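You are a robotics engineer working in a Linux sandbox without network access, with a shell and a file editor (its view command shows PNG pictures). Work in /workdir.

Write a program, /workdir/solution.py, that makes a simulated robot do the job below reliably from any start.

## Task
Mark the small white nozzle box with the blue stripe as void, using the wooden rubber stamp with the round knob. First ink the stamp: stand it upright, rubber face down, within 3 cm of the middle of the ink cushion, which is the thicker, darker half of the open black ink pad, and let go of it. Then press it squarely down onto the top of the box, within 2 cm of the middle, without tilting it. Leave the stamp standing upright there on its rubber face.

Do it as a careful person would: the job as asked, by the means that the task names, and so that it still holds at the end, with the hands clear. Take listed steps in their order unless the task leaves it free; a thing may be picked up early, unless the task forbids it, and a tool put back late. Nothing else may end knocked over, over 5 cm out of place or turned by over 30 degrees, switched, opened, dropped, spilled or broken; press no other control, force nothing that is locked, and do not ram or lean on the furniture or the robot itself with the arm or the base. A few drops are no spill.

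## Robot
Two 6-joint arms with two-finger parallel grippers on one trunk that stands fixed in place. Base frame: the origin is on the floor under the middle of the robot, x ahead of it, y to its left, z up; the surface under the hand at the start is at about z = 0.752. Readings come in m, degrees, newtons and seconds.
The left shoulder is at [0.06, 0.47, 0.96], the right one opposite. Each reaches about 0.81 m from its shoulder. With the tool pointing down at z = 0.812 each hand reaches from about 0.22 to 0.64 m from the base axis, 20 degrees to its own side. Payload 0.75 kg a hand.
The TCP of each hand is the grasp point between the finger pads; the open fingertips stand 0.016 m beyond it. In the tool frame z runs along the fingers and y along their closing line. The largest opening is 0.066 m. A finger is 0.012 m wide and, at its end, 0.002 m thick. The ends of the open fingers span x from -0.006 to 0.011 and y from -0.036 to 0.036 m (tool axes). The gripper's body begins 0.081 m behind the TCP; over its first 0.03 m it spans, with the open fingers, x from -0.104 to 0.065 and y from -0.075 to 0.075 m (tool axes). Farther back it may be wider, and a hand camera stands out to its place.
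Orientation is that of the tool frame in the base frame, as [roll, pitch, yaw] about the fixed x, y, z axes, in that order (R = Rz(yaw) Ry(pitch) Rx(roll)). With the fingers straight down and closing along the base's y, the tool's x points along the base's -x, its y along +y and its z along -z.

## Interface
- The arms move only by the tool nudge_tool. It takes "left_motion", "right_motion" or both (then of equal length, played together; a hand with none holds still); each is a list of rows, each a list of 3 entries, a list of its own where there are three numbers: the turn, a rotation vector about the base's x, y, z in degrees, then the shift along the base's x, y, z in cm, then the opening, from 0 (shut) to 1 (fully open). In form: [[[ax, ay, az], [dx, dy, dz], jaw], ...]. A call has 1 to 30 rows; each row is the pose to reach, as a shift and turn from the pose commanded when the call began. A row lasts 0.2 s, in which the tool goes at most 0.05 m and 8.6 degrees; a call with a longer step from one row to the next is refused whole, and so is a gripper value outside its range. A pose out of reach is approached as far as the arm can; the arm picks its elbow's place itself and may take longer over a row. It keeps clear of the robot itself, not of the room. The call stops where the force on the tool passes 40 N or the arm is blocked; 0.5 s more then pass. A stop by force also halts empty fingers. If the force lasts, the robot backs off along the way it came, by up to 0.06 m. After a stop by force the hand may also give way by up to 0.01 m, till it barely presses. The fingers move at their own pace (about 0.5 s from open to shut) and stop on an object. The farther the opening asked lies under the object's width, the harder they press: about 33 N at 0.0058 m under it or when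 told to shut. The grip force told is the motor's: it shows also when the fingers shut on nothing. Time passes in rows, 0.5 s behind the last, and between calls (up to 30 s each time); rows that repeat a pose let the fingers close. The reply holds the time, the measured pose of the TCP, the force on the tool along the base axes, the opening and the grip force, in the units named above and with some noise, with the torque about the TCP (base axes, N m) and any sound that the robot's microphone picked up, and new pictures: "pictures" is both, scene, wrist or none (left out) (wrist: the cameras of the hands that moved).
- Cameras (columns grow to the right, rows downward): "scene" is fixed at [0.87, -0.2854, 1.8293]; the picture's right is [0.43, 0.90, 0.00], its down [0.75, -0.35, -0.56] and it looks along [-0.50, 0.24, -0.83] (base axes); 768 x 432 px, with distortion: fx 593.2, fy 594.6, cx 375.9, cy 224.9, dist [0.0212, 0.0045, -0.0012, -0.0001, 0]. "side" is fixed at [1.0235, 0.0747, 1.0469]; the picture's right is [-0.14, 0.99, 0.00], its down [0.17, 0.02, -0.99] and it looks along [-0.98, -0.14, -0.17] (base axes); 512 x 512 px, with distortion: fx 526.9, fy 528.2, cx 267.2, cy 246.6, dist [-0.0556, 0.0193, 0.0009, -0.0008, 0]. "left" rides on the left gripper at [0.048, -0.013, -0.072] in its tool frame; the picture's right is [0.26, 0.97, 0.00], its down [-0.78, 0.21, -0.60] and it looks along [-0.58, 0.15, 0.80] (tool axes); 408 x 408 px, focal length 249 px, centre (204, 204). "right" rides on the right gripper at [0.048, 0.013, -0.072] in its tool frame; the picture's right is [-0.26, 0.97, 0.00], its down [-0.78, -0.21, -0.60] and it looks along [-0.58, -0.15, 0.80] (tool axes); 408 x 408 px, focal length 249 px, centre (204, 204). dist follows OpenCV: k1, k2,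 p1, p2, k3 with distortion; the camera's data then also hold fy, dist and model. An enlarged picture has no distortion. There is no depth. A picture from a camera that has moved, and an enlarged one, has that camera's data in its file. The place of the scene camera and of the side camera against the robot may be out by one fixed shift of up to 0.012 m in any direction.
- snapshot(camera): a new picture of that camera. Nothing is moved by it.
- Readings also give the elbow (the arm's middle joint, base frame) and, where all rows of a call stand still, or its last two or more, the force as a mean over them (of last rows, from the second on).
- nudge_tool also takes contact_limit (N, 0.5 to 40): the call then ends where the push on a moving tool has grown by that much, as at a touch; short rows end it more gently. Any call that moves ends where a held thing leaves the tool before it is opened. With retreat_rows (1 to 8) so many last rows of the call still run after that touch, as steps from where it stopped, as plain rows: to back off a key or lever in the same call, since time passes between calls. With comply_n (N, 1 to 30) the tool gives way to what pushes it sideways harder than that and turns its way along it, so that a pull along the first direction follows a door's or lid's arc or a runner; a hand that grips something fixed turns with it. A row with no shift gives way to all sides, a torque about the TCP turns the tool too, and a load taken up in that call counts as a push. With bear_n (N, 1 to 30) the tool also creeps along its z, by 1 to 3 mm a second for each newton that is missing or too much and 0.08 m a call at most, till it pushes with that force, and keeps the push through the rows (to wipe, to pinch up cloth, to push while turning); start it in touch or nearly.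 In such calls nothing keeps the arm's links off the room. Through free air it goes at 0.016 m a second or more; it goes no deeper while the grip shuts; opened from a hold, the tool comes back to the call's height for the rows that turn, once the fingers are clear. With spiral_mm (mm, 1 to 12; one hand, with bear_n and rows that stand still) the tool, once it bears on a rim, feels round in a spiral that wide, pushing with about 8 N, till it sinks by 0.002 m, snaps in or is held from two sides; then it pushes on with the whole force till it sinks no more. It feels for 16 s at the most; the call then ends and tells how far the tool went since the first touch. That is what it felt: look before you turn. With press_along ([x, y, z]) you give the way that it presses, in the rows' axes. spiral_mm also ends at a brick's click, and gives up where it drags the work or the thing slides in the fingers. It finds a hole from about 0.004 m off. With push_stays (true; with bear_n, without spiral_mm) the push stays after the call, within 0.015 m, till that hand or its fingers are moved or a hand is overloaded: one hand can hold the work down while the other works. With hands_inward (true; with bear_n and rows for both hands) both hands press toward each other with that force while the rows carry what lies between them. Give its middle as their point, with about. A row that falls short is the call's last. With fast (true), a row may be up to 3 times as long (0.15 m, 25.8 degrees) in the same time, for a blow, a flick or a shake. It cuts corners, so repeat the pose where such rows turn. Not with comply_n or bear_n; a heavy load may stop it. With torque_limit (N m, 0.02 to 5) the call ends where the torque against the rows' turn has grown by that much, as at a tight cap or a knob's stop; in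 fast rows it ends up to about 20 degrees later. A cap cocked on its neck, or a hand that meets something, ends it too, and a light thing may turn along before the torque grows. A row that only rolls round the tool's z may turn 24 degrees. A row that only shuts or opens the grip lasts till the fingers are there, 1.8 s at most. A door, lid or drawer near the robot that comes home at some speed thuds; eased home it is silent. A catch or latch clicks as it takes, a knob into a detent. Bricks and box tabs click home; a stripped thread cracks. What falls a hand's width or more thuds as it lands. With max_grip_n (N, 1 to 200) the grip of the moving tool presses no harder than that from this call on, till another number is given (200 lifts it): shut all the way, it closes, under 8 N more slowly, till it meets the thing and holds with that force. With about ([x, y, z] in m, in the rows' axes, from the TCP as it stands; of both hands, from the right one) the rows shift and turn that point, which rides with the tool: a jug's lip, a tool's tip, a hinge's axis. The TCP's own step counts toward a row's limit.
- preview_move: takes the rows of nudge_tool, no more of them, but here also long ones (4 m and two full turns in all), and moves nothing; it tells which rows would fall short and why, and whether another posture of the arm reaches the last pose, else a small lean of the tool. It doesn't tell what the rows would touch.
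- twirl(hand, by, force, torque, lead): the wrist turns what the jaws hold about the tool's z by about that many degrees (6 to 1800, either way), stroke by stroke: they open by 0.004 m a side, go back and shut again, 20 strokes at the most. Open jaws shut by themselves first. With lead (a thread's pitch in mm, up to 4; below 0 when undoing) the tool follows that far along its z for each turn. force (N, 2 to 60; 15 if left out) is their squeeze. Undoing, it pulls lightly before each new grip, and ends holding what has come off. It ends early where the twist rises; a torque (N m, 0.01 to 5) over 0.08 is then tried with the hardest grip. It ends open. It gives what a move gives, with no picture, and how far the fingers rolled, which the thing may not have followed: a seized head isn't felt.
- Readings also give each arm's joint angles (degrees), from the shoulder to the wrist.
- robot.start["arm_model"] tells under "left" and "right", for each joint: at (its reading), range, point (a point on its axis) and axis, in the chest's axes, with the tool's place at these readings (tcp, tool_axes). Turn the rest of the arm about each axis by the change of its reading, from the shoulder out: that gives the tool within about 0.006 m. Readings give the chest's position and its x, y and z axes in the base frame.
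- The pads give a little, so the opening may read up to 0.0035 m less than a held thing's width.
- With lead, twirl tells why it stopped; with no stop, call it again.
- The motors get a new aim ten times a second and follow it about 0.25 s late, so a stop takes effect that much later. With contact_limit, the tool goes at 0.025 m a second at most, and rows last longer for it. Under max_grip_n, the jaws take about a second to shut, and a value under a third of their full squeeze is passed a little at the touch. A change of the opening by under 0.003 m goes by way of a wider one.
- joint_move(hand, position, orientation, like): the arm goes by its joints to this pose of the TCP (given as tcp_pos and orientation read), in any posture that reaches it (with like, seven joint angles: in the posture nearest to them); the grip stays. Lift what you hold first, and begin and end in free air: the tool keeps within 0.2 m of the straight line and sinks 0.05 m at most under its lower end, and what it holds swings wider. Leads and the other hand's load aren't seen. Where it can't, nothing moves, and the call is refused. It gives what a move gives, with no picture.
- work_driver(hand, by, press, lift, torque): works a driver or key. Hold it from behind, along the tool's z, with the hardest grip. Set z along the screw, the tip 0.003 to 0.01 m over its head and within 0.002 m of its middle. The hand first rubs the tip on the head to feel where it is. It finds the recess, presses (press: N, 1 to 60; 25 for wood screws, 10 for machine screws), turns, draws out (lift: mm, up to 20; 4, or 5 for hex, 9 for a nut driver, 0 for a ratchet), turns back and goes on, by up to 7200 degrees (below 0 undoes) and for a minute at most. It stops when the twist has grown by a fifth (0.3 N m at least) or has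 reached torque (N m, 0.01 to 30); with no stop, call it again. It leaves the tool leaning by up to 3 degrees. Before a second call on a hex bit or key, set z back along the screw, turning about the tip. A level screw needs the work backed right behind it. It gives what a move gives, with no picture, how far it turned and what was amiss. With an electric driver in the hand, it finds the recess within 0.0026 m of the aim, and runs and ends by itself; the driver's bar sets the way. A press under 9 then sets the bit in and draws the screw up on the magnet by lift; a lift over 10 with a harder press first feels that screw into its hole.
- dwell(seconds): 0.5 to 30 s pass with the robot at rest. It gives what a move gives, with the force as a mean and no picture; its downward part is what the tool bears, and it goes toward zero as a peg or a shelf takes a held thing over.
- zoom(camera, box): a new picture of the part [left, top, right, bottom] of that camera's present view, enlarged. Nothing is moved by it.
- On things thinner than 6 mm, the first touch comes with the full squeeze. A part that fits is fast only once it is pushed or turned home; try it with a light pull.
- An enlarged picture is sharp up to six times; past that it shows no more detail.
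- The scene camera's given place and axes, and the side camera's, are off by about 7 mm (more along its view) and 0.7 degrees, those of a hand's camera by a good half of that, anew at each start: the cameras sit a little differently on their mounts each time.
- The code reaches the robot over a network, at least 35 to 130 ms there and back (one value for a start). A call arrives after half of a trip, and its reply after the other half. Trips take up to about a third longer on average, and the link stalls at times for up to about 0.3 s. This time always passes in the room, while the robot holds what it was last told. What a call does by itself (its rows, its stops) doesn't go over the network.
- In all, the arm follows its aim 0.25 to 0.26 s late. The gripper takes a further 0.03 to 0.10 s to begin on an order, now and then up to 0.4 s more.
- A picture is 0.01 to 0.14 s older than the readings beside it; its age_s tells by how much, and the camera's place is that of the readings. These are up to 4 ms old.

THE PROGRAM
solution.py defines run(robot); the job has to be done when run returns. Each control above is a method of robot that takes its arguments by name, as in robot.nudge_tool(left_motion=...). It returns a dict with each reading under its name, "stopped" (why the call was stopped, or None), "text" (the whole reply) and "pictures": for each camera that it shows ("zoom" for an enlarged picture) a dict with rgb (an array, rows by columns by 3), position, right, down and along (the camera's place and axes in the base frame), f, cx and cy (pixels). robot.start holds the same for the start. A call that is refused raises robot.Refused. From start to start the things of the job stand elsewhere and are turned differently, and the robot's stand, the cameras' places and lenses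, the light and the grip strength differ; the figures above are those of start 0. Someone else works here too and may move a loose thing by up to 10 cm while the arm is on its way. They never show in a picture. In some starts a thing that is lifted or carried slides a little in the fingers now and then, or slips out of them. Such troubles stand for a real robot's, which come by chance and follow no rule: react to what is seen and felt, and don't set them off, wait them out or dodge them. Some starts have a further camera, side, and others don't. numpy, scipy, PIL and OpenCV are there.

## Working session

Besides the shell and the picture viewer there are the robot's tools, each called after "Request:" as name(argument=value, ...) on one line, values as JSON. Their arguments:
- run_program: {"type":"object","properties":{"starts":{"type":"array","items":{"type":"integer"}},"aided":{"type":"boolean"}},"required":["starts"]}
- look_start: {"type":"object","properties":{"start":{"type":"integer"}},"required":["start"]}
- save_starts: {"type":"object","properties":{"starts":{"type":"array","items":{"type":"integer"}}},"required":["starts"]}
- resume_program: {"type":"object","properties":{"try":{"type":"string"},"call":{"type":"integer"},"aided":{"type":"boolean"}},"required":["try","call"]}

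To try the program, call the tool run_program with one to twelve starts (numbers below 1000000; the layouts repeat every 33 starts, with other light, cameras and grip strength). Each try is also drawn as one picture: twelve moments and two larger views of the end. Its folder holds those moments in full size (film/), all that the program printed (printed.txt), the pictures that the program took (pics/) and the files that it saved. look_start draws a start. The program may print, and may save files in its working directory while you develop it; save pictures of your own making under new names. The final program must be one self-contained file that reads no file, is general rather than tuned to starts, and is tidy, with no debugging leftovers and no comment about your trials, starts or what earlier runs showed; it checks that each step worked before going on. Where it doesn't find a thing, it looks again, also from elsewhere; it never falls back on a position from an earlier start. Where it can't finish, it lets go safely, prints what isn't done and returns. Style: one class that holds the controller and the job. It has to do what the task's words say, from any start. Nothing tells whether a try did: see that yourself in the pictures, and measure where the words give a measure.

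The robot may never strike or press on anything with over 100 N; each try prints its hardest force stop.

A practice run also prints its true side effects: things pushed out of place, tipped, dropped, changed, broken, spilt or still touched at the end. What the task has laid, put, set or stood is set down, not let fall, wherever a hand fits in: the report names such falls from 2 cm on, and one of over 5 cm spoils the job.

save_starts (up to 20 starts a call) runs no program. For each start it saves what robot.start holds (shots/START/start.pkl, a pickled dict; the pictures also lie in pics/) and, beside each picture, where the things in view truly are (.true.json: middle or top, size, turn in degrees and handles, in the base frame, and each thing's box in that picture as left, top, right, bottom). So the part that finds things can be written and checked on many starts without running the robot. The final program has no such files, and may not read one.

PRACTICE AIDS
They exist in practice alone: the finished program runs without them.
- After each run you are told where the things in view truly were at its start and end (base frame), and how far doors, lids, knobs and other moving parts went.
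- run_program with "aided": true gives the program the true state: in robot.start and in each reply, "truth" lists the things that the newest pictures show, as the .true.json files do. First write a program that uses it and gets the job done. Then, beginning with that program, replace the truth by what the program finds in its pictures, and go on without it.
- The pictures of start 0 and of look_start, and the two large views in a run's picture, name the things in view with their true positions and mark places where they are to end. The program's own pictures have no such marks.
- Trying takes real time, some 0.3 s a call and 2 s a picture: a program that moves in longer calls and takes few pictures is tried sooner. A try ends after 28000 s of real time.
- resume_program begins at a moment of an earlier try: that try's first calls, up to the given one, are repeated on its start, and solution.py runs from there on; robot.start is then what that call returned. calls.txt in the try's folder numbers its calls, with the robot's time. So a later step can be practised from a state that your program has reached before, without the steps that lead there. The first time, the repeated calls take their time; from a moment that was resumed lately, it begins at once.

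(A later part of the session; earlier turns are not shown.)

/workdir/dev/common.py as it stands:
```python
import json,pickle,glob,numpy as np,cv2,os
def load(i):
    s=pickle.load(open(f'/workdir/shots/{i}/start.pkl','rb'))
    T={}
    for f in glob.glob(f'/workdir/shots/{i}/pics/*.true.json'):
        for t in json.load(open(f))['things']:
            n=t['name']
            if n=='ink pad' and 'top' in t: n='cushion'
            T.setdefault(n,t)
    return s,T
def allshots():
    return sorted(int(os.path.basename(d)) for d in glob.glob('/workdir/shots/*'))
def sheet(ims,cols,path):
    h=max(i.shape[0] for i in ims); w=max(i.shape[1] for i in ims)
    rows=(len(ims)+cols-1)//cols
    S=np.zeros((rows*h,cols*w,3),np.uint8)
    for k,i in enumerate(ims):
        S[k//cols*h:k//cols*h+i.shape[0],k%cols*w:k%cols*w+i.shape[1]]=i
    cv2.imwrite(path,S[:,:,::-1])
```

View /workdir/dev/s1.png

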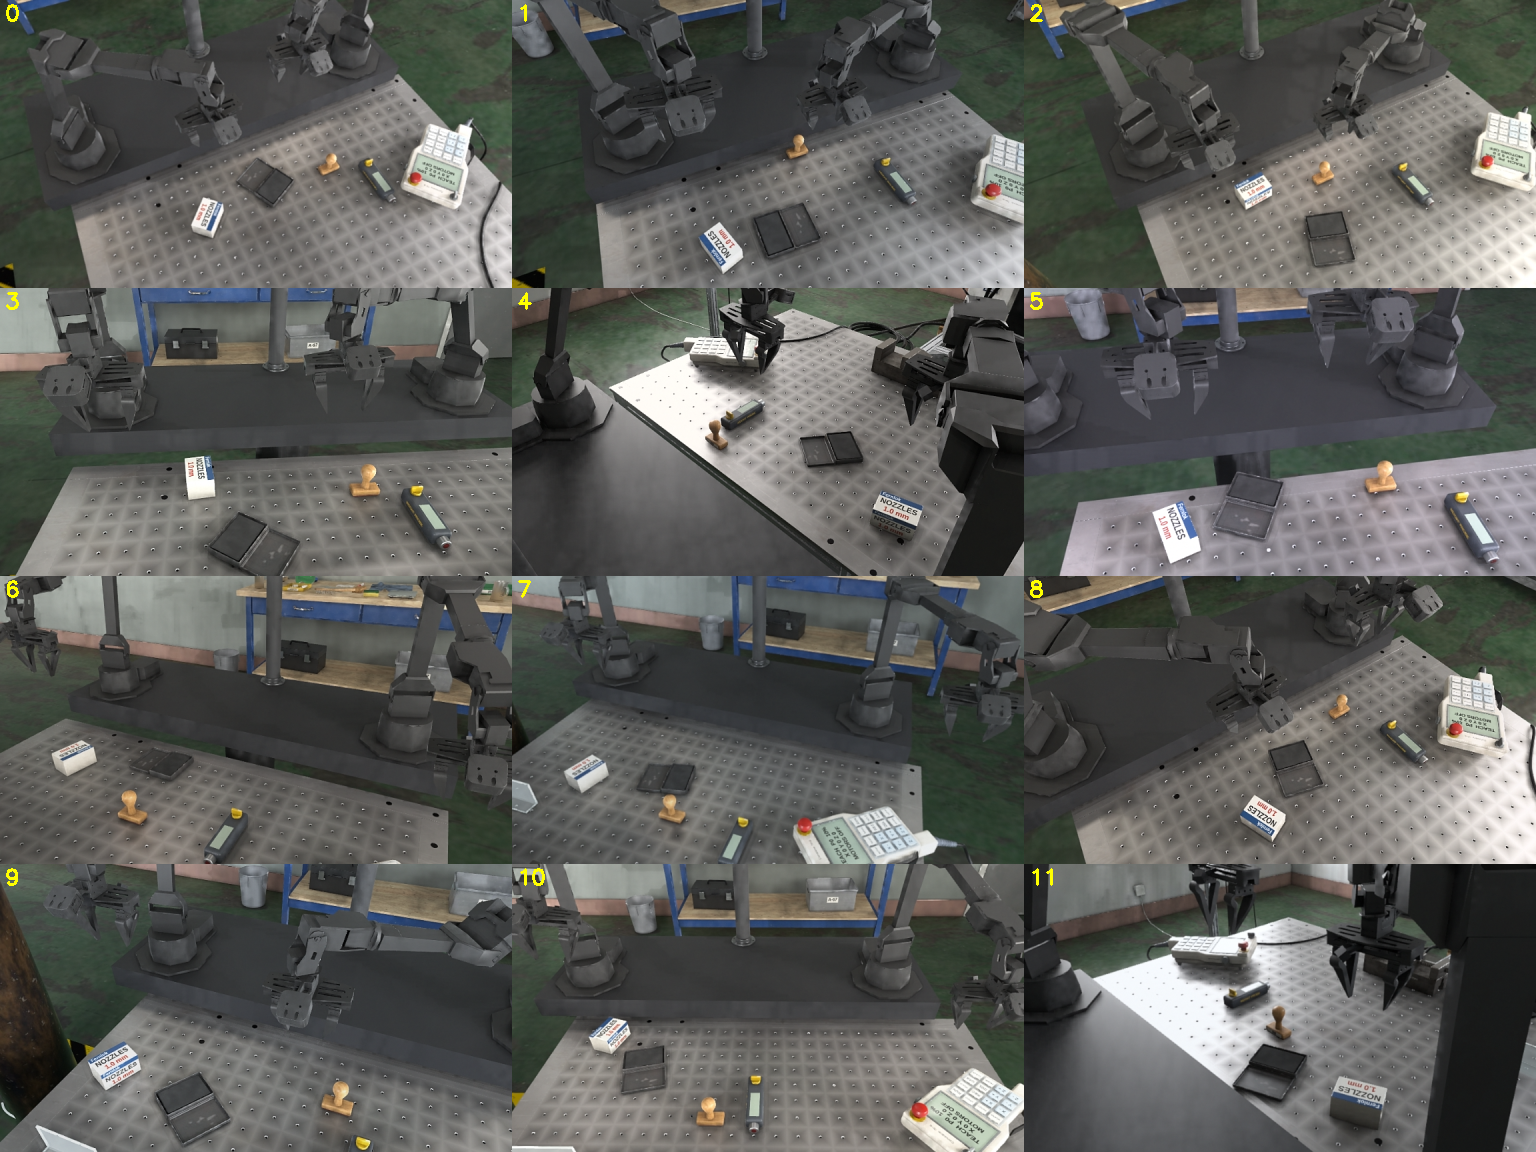

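View /workdir/dev/s2.png

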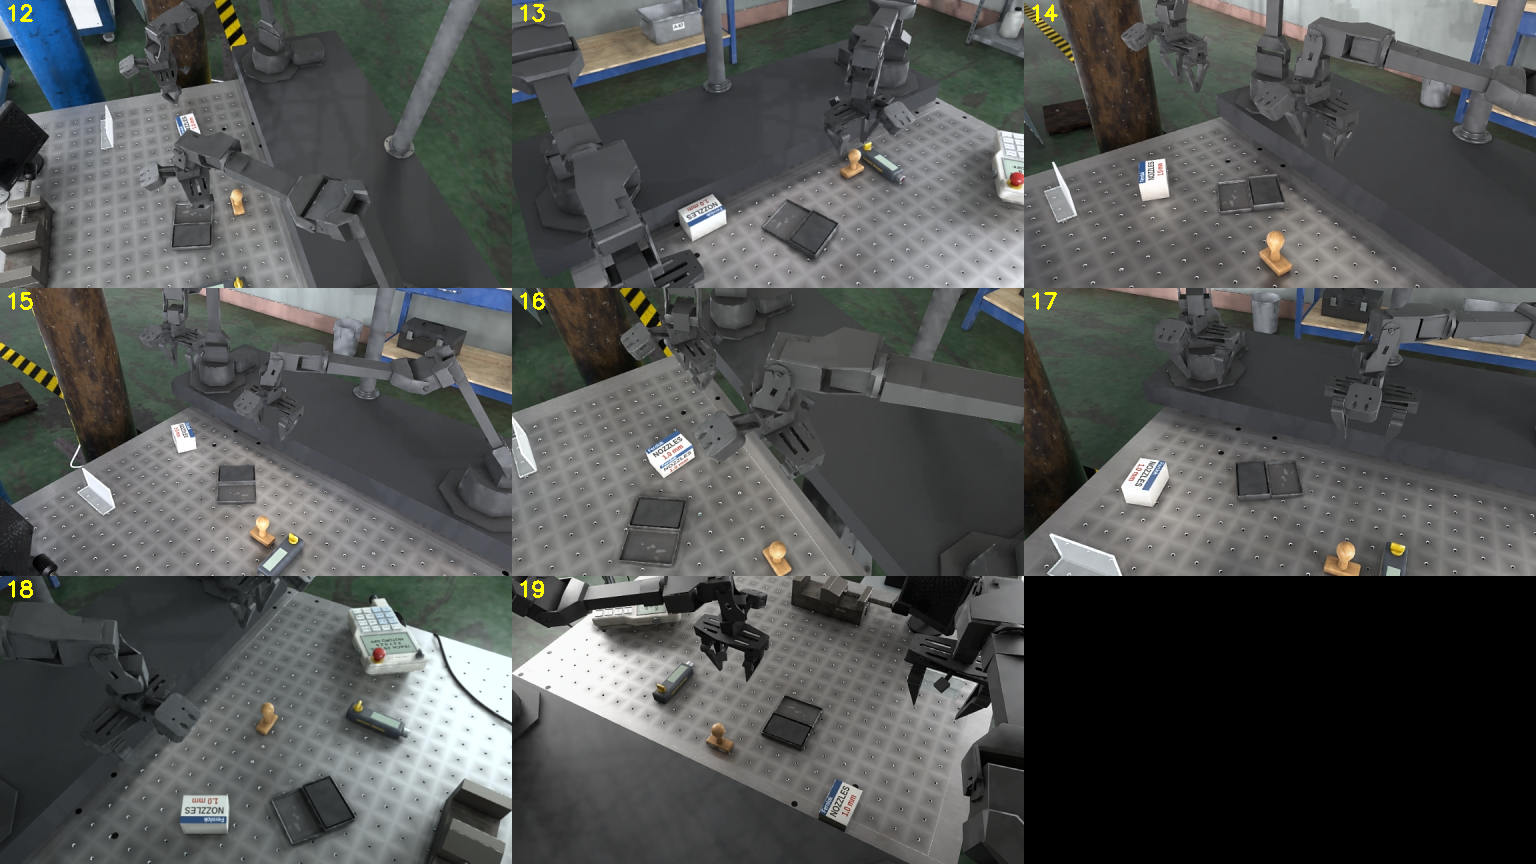

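```bash
cd /workdir/dev; python3 -c "
from common import *
ims=[];sd=[]
for i in range(20):
    s,T=load(i)
    for c in ('right','left'):
        im=cv2.resize(s['pictures'][c]['rgb'],(256,256),interpolation=cv2.INTER_AREA)
        cv2.putText(im,str(i)+c[0],(5,20),0,0.7,(255,255,0),2)
        ims.append(im)
    im=cv2.resize(s['pictures']['side']['rgb'],(300,300),interpolation=cv2.INTER_AREA)
    cv2.putText(im,str(i),(5,20),0,0.7,(255,255,0),2)
    sd.append(im)
sheet(ims[:24],6,'s1.png');sheet(sd,5,'s2.png')
"
```

```text
(no output)
```

View /workdir/dev/s1.png

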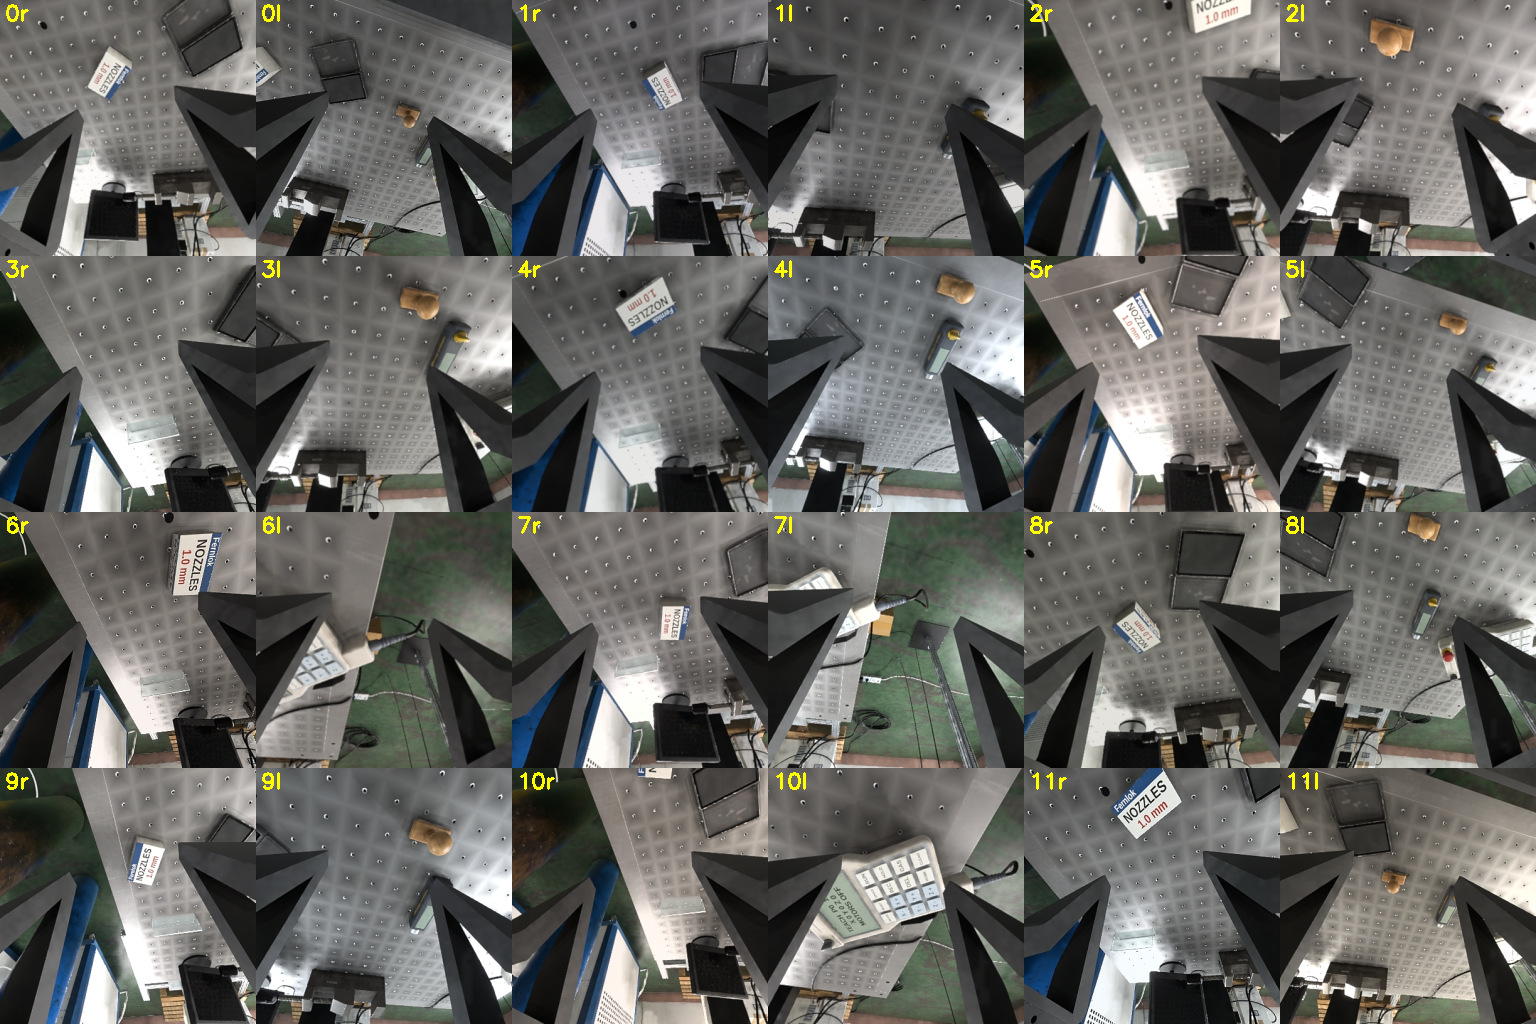

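View /workdir/dev/s2.png

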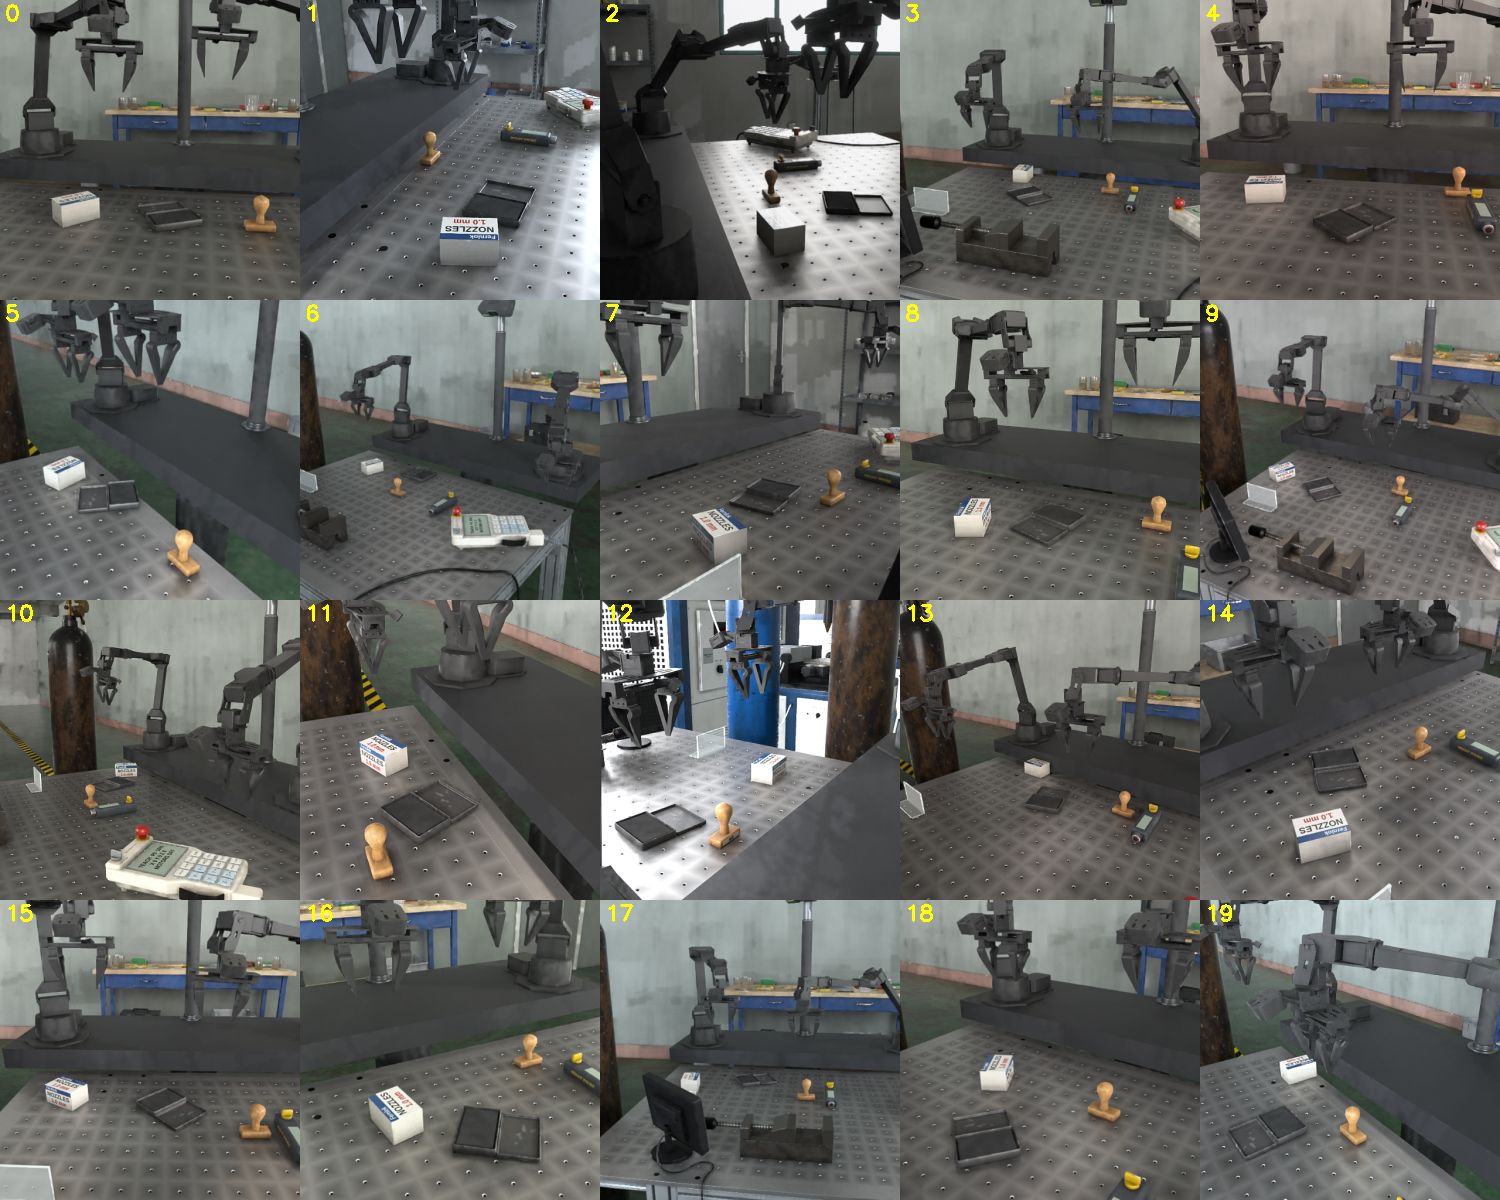

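```bash
cd /workdir; cat > solution.py <<'E'
import numpy as np, pickle, os
from scipy.spatial.transform import Rotation as Rot
def run(robot):
    log=[]
    st={'r':robot.start}
    def rec(tag,r):
        log.append((tag,r))
        if 'left_tcp_pos' in r: st['r']=r
        print(tag, r.get('time_s'), r.get('stopped'), r.get('left_tcp_pos'), r.get('left_orientation'), r.get('left_ft_force'), r.get('left_gripper_width'), r.get('left_finger_force'))
        return r
    def pose(h):
        r=st['r']; return np.array(r[h+'_tcp_pos']), Rot.from_euler('xyz',r[h+'_orientation'],degrees=True)
    def move(h,p,R,jaw,tag,pics='none',**kw):
        p0,R0=pose(h); d=np.array(p)-p0; w=(R*R0.inv()).as_rotvec(degrees=True)
        n=int(max(1,np.ceil(max(np.linalg.norm(d)/0.03,np.linalg.norm(w)/7))))
        rows=[[list(w*k/n),list(d*100*k/n),jaw] for k in range(1,n+1)]
        rows+= [rows[-1]]*2
        return rec(tag,robot.nudge_tool(**{h+'_motion':rows},pictures=pics,**kw))
    T={}
    for t in robot.start['truth']['things'] if isinstance(robot.start['truth'],dict) else robot.start['truth']:
        T['cushion' if 'top' in t and t['name']=='ink pad' else t['name']]=t
    def proj(c,P):
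        d=np.array(P)-c['position']; z=d@c['along']; return c['cx']+c['f']*d@c['right']/z, c['cy']+c['f']*d@c['down']/z, c['f']/z
    for cam in ('side','scene'):
        for n,rad in (('rubber stamp',0.06),('ink pad',0.11),('nozzle box',0.08)):
            u,v,s=proj(robot.start['pictures'][cam],T[n]['centre']); r=rad*s
            z=rec('zoom'+cam+n,robot.zoom(camera=cam,box=[int(u-r),int(v-r),int(u+r),int(v+r)]))
    print(z['text']); print({k:(v if k!='rgb' else v.shape) for k,v in z['pictures']['zoom'].items()}); print(list(z))
    D=Rot.from_euler('xyz',[180,0,180],degrees=True)
    k=np.array(T['rubber stamp']['handles'][0])
    for dz in (0.15,0.08,0.04):
        move('left',k+[0,0,dz],D,1,'above'); r=move('left',k+[0,0,dz],D,1,'above2','both')
    print(r['text'])
    move('left',k,D,1,'at','both')
    move('left',k,D,1,'at','both')
    rec('shut',robot.nudge_tool(left_motion=[[[0,0,0],[0,0,0],0]]*3,pictures='both'))
    rec('side',robot.snapshot(camera='side'))
    move('left',k+[0,0,0.06],D,0,'lift','both')
    rec('side',robot.snapshot(camera='side'))
    c=np.array(T['cushion']['top'])
    Rc=Rot.from_euler('z',27,degrees=True)*D
    move('left',c+[0,0,0.061+0.04],Rc,0,'over')
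    move('left',c+[0,0,0.061+0.04],Rc,0,'over','both')
    rec('side',robot.snapshot(camera='side'))
    for i in range(14):
        r=rec('down',robot.nudge_tool(left_motion=[[[0,0,0],[0,0,-0.5],0]]*3))
    rec('side',robot.snapshot(camera='side'))
    rec('open',robot.nudge_tool(left_motion=[[[0,0,0],[0,0,2],0]]*3))
    rec('open',robot.nudge_tool(left_motion=[[[0,0,0],[0,0,0],1]]*3,pictures='both'))
    move('left',c+[0,0,0.061+0.08],Rc,1,'up','both')
    pickle.dump(log,open('log.pkl','wb'))
    print(os.getcwd())
E
```

```text
(no output)
```

Request:
run_program(starts=[0], aided=true)

```text
start 0: the program ran to its end; ended at 39 s after 39 calls; force stops 0; side effects: none; picture: runs/002_start0/film.png
truly, at the start (base frame, m): rubber stamp middle [0.39, 0.2, 0.791], turned -90.0 degrees; ink pad top [0.377, 0.015, 0.766], turned 117.0 degrees; nozzle box middle [0.391, -0.207, 0.777], turned -44.0 degrees; ink pad middle [0.345, -0.001, 0.76], turned 117.0 degrees; probe switch middle [0.44, 0.308, 0.789], turned to -0.0 degrees (shut 0.0, open 60.0); laser height probe middle [0.496, 0.308, 0.767], turned 0.0 degrees
truly, at the end (base frame, m): rubber stamp middle [0.374, 0.007, 0.805], turned -64.0 degrees; ink pad top [0.378, 0.015, 0.766], turned 117.0 degrees; nozzle box middle [0.391, -0.207, 0.777], turned -44.0 degrees; ink pad middle [0.346, -0.001, 0.76], turned 117.0 degrees; probe switch middle [0.44, 0.308, 0.789], turned to -0.0 degrees (shut 0.0, open 60.0); laser height probe middle [0.496, 0.308, 0.767], turned 0.0 degrees; pendant stop button middle [0.561, 0.371, 0.836], slid to 0.0 (shut 0.0, open 0.006); pendant enabling button middle [0.505, 0.395, 0.796], slid to -0.0 (shut 0.0, open 0.003)
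truly, parts that move: probe switch turns from 0 (shut) to 60 (open) degrees: -0 at the start, -0 to -0 on the way, -0 at the end; pendant stop button slides from 0 (shut) to 6 (open) mm: 0 at the start, 0 to 0 on the way, 0 at the end; pendant enabling button slides from 0 (shut) to 3 (open) mm: -0 at the start, -0 to -0 on the way, -0 at the end; RUN key slides from 0 (shut) to 2 (open) mm: -0 at the start, -0 to -0 on the way, -0 at the end; HOLD key slides from 0 (shut) to 2 (open) mm: -0 at the start, -0 to -0 on the way, -0 at the end; SPEED key slides from 0 (shut) to 2 (open) mm: -0 at the start, -0 to -0 on the way, -0 at the end; GAS key slides from 0 (shut) to 2 (open) mm: -0 at the start, -0 to -0 on the way, -0 at the end; REC key slides from 0 (shut) to 2 (open) mm: -0 at the start, -0 to -0 on the way, -0 at the end
1, 12.0, 0.0, 75.0, 0.0, 93.7, 50.9]
right_elbow: [0.136, -0.377, 1.242]
left joints allow a turn about the tool's z of: [210.0, -130.0]
chest position: [0.0001, -0.0001, 0.9599]
chest axes: [[1.0, 0.0, 0.0], [0.0, 1.0, 0.0], [0.0, 0.0, 1.0]]
at 10.7 None [0.3887, 0.199, 0.8124] [-179.7, 0.0, -179.9] [1.4, -1.3, 6.0] 0.066 0.0
at 11.9 None [0.3876, 0.2006, 0.8107] [179.9, -0.4, 179.6] [-7.3, 4.9, 2.9] 0.066 0.1
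shut 13.3 None [0.3874, 0.2012, 0.8105] [179.7, -0.7, 179.6] [-10.7, 7.3, 2.1] 0.0271 32.7
side None None None None None None None
lift 15.0 None [0.3876, 0.2018, 0.8564] [178.7, -1.6, -180.0] [-0.2, -1.6, -8.4] 0.0271 32.8
side None None None None None None None
over 17.4 None [0.3817, 0.0149, 0.8795] [-179.3, 2.2, -152.9] [-10.5, 15.8, 0.4] 0.027 33.1
over 18.6 None [0.3765, 0.012, 0.8686] [-179.7, 0.1, -152.8] [3.7, -4.7, 4.1] 0.027 32.3
side None None None None None None None
down 19.9 None [0.3766, 0.0126, 0.866] [-179.6, 0.1, -152.8] [1.2, -3.1, 4.3] 0.027 32.9
down 21.0 None [0.377, 0.0122, 0.8613] [-179.6, 0.1, -152.8] [1.9, -2.1, 4.8] 0.027 32.6
down 22.2 None [0.3767, 0.0131, 0.8555] [-179.6, 0.1, -152.8] [2.5, -4.1, 4.1] 0.027 32.4
down 23.4 None [0.377, 0.0128, 0.8507] [-179.7, 0.1, -152.8] [-0.4, 0.5, 4.0] 0.027 33.5
down 24.5 None [0.3772, 0.0126, 0.8459] [-179.6, 0.1, -152.8] [1.6, -2.0, 4.3] 0.027 32.0
down 25.7 None [0.3775, 0.0122, 0.8401] [-179.6, 0.1, -152.8] [1.1, -1.1, 4.6] 0.027 32.8
down 26.8 None [0.3779, 0.0119, 0.8359] [-179.6, 0.1, -152.8] [1.5, -2.6, 5.2] 0.027 32.2
down 28.0 None [0.3773, 0.0125, 0.8302] [-179.6, 0.1, -152.8] [-3.5, 3.7, 3.7] 0.027 33.0
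down 29.1 None [0.3774, 0.0126, 0.8262] [-179.6, 0.1, -152.8] [2.0, -2.8, 5.0] 0.027 32.2
down 30.3 None [0.3779, 0.0118, 0.8232] [-179.3, 0.1, -152.8] [1.7, -3.0, 7.8] 0.027 32.5
down 31.5 None [0.3781, 0.0108, 0.8226] [-178.9, 0.1, -152.7] [7.1, -10.5, 13.8] 0.027 32.3
down 32.6 None [0.3779, 0.0097, 0.8222] [-178.4, 0.0, -152.7] [5.9, -10.6, 15.6] 0.0273 32.8
down 33.8 None [0.3783, 0.0082, 0.822] [-177.9, 0.1, -152.8] [3.4, -6.1, 17.9] 0.0269 32.0
down 34.9 None [0.3789, 0.0067, 0.8217] [-177.4, 0.1, -152.8] [3.5, -6.3, 21.5] 0.0269 31.9
side None None None None None None None
open 36.2 None [0.3767, 0.0101, 0.8223] [-178.6, 0.0, -153.1] [-0.9, 0.0, 4.8] 0.0269 32.3
open 37.8 None [0.3765, 0.0124, 0.8204] [-179.3, 0.3, -153.2] [-1.9, 2.7, 3.0] 0.0658 0.1
up 39.4 None [0.3744, 0.0182, 0.8811] [177.1, -0.5, -152.9] [-0.4, 0.2, -8.4] 0.0658 0.0
/workdir/runs/002_start0
```

```bash
cd /workdir/runs/002_start0; ls . pics | head -80 | tr '\n' ' '; head -c 2500 printed.txt; cd /workdir/dev; python3 -c "
from common import *
L=pickle.load(open('../runs/002_start0/log.pkl','rb'))
ims=[]
for tag,r in L:
    if tag.startswith('zoom'):
        im=r['pictures']['zoom']['rgb']; print(im.shape); ims.append(cv2.resize(im,(500,500),interpolation=cv2.INTER_AREA))
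sheet(ims,3,'s1.png')
ims=[]
for tag,r in L:
    if not tag.startswith('zoom'):
        for c in ('left','side'):
            if c in r.get('pictures',{}):
                im=r['pictures'][c]['rgb']
                if c=='side': im=im[150:450,180:480]
                im=cv2.resize(im,(380,380)); cv2.putText(im,tag,(5,20),0,0.7,(255,255,0),2); ims.append(im)
sheet(ims,4,'s2.png')
"
```

```text
.: calls.txt film film.png log.pkl pics printed.txt solution.py  pics: 000_left.json 000_left.png 000_right.json 000_right.png 000_scene.json 000_scene.png 000_side.json 000_side.png 001_zoom.json 001_zoom.png 002_zoom.json 002_zoom.png 003_zoom.json 003_zoom.png 004_zoom.json 004_zoom.png 005_zoom.json 005_zoom.png 006_zoom.json 006_zoom.png 008_left.json 008_left.png 008_scene.json 008_scene.png 010_left.json 010_left.png 010_scene.json 010_scene.png 012_left.json 012_left.png 012_scene.json 012_scene.png 013_left.json 013_left.png 013_scene.json 013_scene.png 014_left.json 014_left.png 014_scene.json 014_scene.png 015_left.json 015_left.png 015_scene.json 015_scene.png 016_side.json 016_side.png 017_left.json 017_left.png 017_scene.json 017_scene.png 018_side.json 018_side.png 020_left.json 020_left.png 020_scene.json 020_scene.png 021_side.json 021_side.png 038_side.json 038_side.png 041_left.json 041_left.png 041_scene.json 041_scene.png 042_left.json 042_left.png 042_scene.json 042_scene.png zoomsiderubber stamp None None None None None None None
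zoomsideink pad None None None None None None None
zoomsidenozzle box None None None None None None None
zoomscenerubber stamp None None None None None None None
zoomsceneink pad None None None None None None None
zoomscenenozzle box None None None None None None None
5.26 times; it has an f, cx and cy of its own
{'position': array([ 0.87  , -0.2854,  1.8293]), 'right': array([0.4261, 0.9047, 0.    ]), 'down': array([ 0.7519, -0.3541, -0.5561]), 'along': array([-0.5031,  0.2369, -0.8311]), 'f': 3117.8, 'cx': 750.9, 'cy': -320.3, 'age_s': 0.087, 'rgb': (435, 768, 3)}
['stopped', 'text', '5.26 times; it has an f, cx and cy of its own', 'truth', 'pictures']
above 2.8 None [0.3882, 0.2007, 0.9676] [-179.4, 0.3, -179.9] [0.5, -2.6, 6.1] 0.066 0.0
above2 4.0 None [0.3889, 0.2009, 0.9613] [-179.8, -0.3, -179.8] [-5.6, 3.5, 2.8] 0.066 0.0
above 5.6 None [0.3928, 0.2012, 0.8962] [179.9, 0.3, 179.9] [1.8, -0.4, 5.4] 0.066 0.0
above2 6.8 None [0.3903, 0.2003, 0.892] [-179.9, 0.2, -180.0] [2.0, -1.2, 5.3] 0.066 0.0
above 8.2 None [0.3902, 0.1996, 0.8543] [179.9, 0.0, 180.0] [2.1, -0.9, 5.5] 0.066 0.1
above2 9.3 None [0.3896, 0.2001, 0.853] [179.9, 0.0, 180.0] [1.5, -1.5, 5.3] 0.066 0.2
time_s: 9.3
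left_tcp_pos: [0.3896, 0.2001, 0.853]
left_orientation: [179.9, 0.0, 180.0]
left_ft_force: [1.5, -1.5, 5.3]
left_mean force: [2.21, -0.85, 5.57]
left_moment: [0.19, 0.26, -0.01]
left_gripper_width: 0.066
left_finger_force: 0.2
left_joint angles: [39.3, 23.1, 0.0, 99.1, 0.0, 57.9, 39.3]
left_elbow: [0.1965, 0.3617, 1.2143]
right_tcp_pos: [0.3227, -0.1453, 1.0572]
right_orientation: [-179.4, -0.4, -179.9]
right_ft_force: [-1.3, -3.4, -1.4]
right_mean force: [-1.36, -1.89, -1.31]
right_moment: [0.17, -0.03, 0.04]
right_gripper_width: 0.0659
right_finger_force: 0.1
right_joint angles: [51.1, 12.0, 0.0, 75.0, 0.0, 93.7, 50.9]
right_elbow: [0.136, -0.377, 1.242]
left joints allow a turn about the tool's z of: [210.0, -130.0]
chest position: [0.0001, -0.0001, 0.9599]
chest axes: [[1.0, 0.0, 0.0], [0.0, 1.0, 0.0], [0.0, 0.0, 1.0]]
at 10.7 None [0.3887, 0.199, 0.8124] [-179.7, 0.0, -179.9] [1.4, -1.3, 6.0] 0.066 0.0
at 11.9 None [0.3876, 0.2006, 0.8107] [179.9, -0.4, 179.6] [-7.3, 4.9, 2.9] 0.066 0.1
shut 13.3 None [0.3874, 0.2012, 0.8105] [179.7, -0.7, 179.6] [-10.7, 7.3, 2.1] 0.0271 32.7
side None None None None None None None
lift 15.0 None [0.3876, 0.2018, 0.8564] [178.7, -1.6, -180.0] [-0.2, -1.6, -8.4] 0.0271 32.8
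side Non(512, 512, 3)
(512, 512, 3)
(512, 512, 3)
(435, 768, 3)
(435, 768, 3)
(435, 768, 3)
```

View /workdir/dev/s1.png

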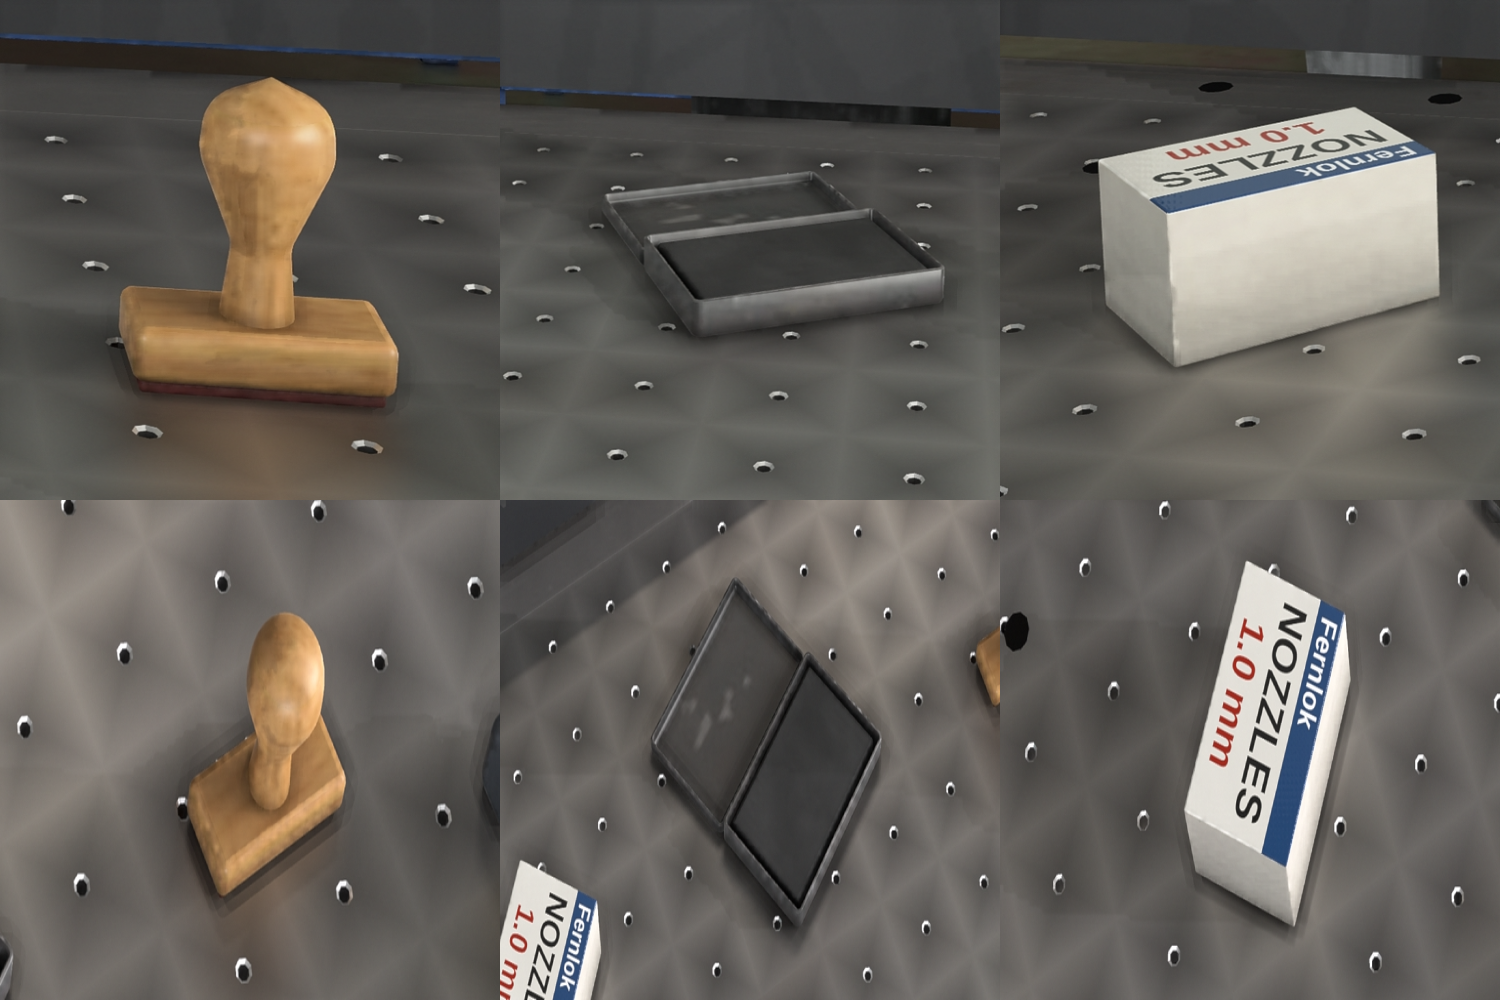

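View /workdir/dev/s2.png

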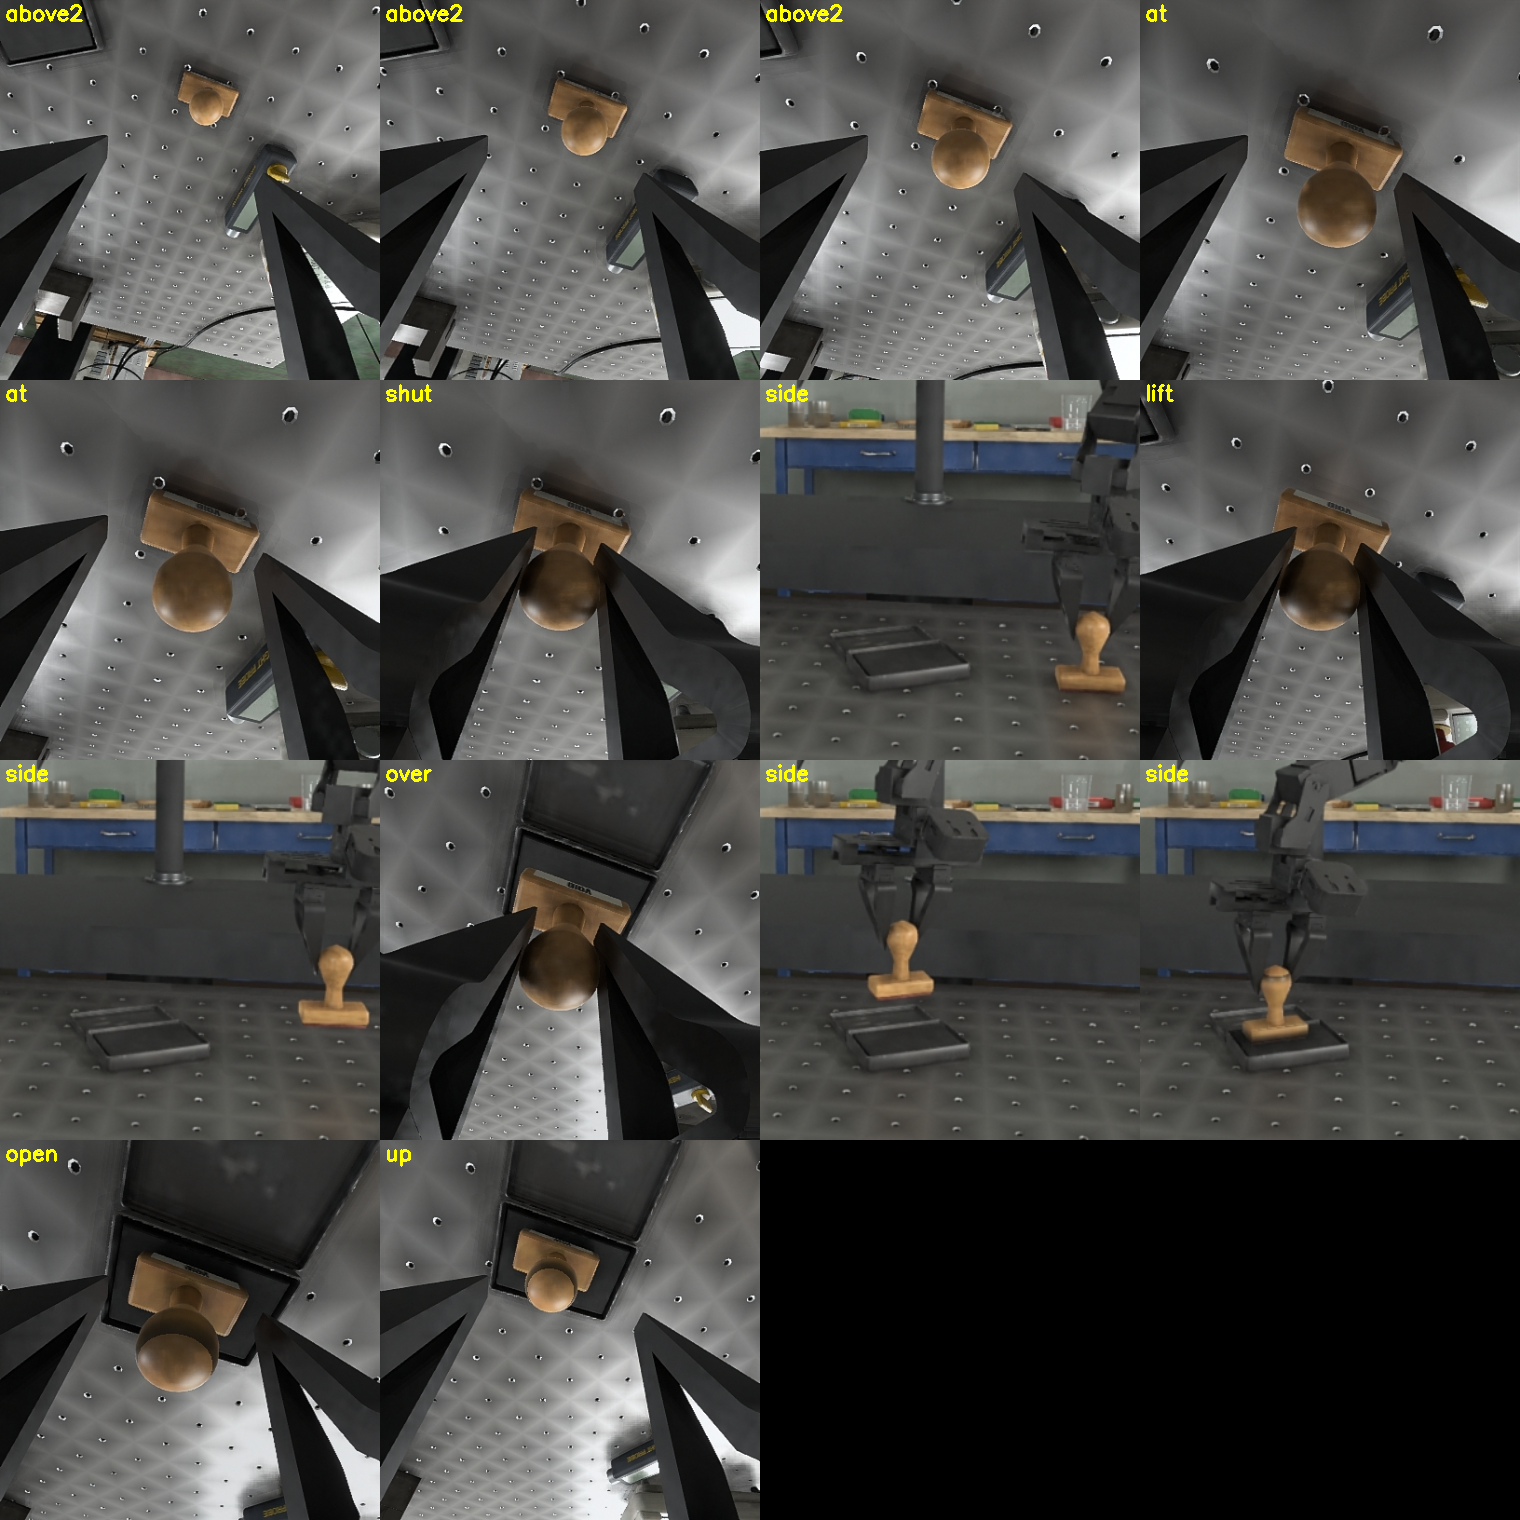

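```bash
cd /workdir/dev; python3 -c "
from common import *
L=pickle.load(open('../runs/002_start0/log.pkl','rb'))
ims=[]
P=[(t,r['pictures']) for t,r in L if r.get('pictures')]
for t,p in P:
    if t in('open','up','over') and 'left' in p: ims.append(cv2.resize(p['left']['rgb'][60:300,90:330],(480,480),interpolation=cv2.INTER_CUBIC))
sheet(ims,3,'s1.png')
print(L[-1][1]['truth'][0])
"; cat ../runs/002_start0/calls.txt | head -12 | cut -c1-200
```

```text
{'name': 'rubber stamp', 'centre': [0.374, 0.007, 0.805], 'size': [0.062, 0.032, 0.078], 'yaw': -64.0, 'tilt': 0, 'foot_top_z': [0.766, 0.844], 'handles': [[0.374, 0.007, 0.827]]}
1 0.1 s zoom
2 0.2 s zoom
3 0.2 s zoom
4 0.3 s zoom
5 0.4 s zoom
6 0.5 s zoom
7 2.8 s nudge_tool
8 4.0 s nudge_tool
9 5.6 s nudge_tool
10 6.8 s nudge_tool
11 8.2 s nudge_tool
12 9.3 s nudge_tool
```

View /workdir/dev/s1.png

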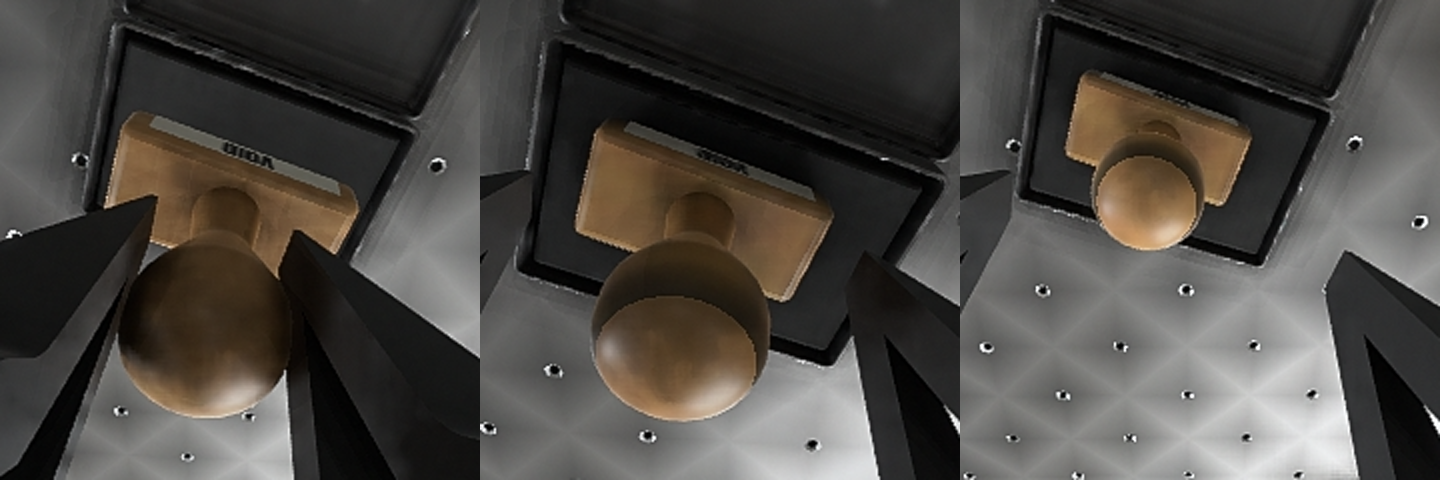

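```bash
cd /workdir/dev; cat > v0.py <<'E'
import numpy as np, cv2
from scipy.spatial.transform import Rotation as Rot
class View:
    def __init__(s,p):
        s.rgb=p['rgb']; s.pos=np.array(p['position'],float); s.R=np.array([p['right'],p['down'],p['along']],float).T
        s.f=np.array([p['f'],p.get('fy',p['f'])]); s.c=np.array([p['cx'],p['cy']]); s.dist=np.array(p.get('dist',np.zeros(5)))
    def project(s,P):
        q=(P-s.pos)@s.R; z=np.maximum(q[...,2],1e-3); x=q[...,0]/z; y=q[...,1]/z
        k1,k2,p1,p2,k3=s.dist; r2=np.minimum(x*x+y*y,2); g=1+r2*(k1+r2*(k2+r2*k3))
        return np.stack([x*g+2*p1*x*y+p2*(r2+2*x*x),y*g+2*p2*x*y+p1*(r2+2*y*y)],-1)*s.f+s.c
    def sample(s,P,img=None):
        uv=(s.project(P)-0.5).astype(np.float32)
        return cv2.remap(s.rgb if img is None else img,uv[...,0],uv[...,1],cv2.INTER_LINEAR)
    def plan(s,c,half,z,res,yaw=0):
        a=np.arange(-half[0],half[0],res)+res/2; b=np.arange(-half[1],half[1],res)+res/2
        X,Y=np.meshgrid(a,b,indexing='ij'); co,si=np.cos(yaw),np.sin(yaw)
        return s.sample(np.stack([c[0]+co*X-si*Y,c[1]+si*X+co*Y,np.full_like(X,z)],-1))
E
python3 -c "
from common import *
from v0 import *
ims=[]
for i,c in ((0,'scene'),(0,'right'),(0,'left'),(4,'scene'),(4,'right'),(4,'left')):
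    s,T=load(i); v=View(s['pictures'][c]); im=v.plan((0.45,0),(0.35,0.5),0.752,0.002).copy()
    for n in ('rubber stamp','ink pad','nozzle box'):
        p=T[n]['centre']; cv2.circle(im,(int((p[1]+0.5)/0.002),int((p[0]-0.1)/0.002)),3,(0,255,0),-1)
    ims.append(im)
sheet(ims,3,'s1.png')
"
```

```text
(no output)
```

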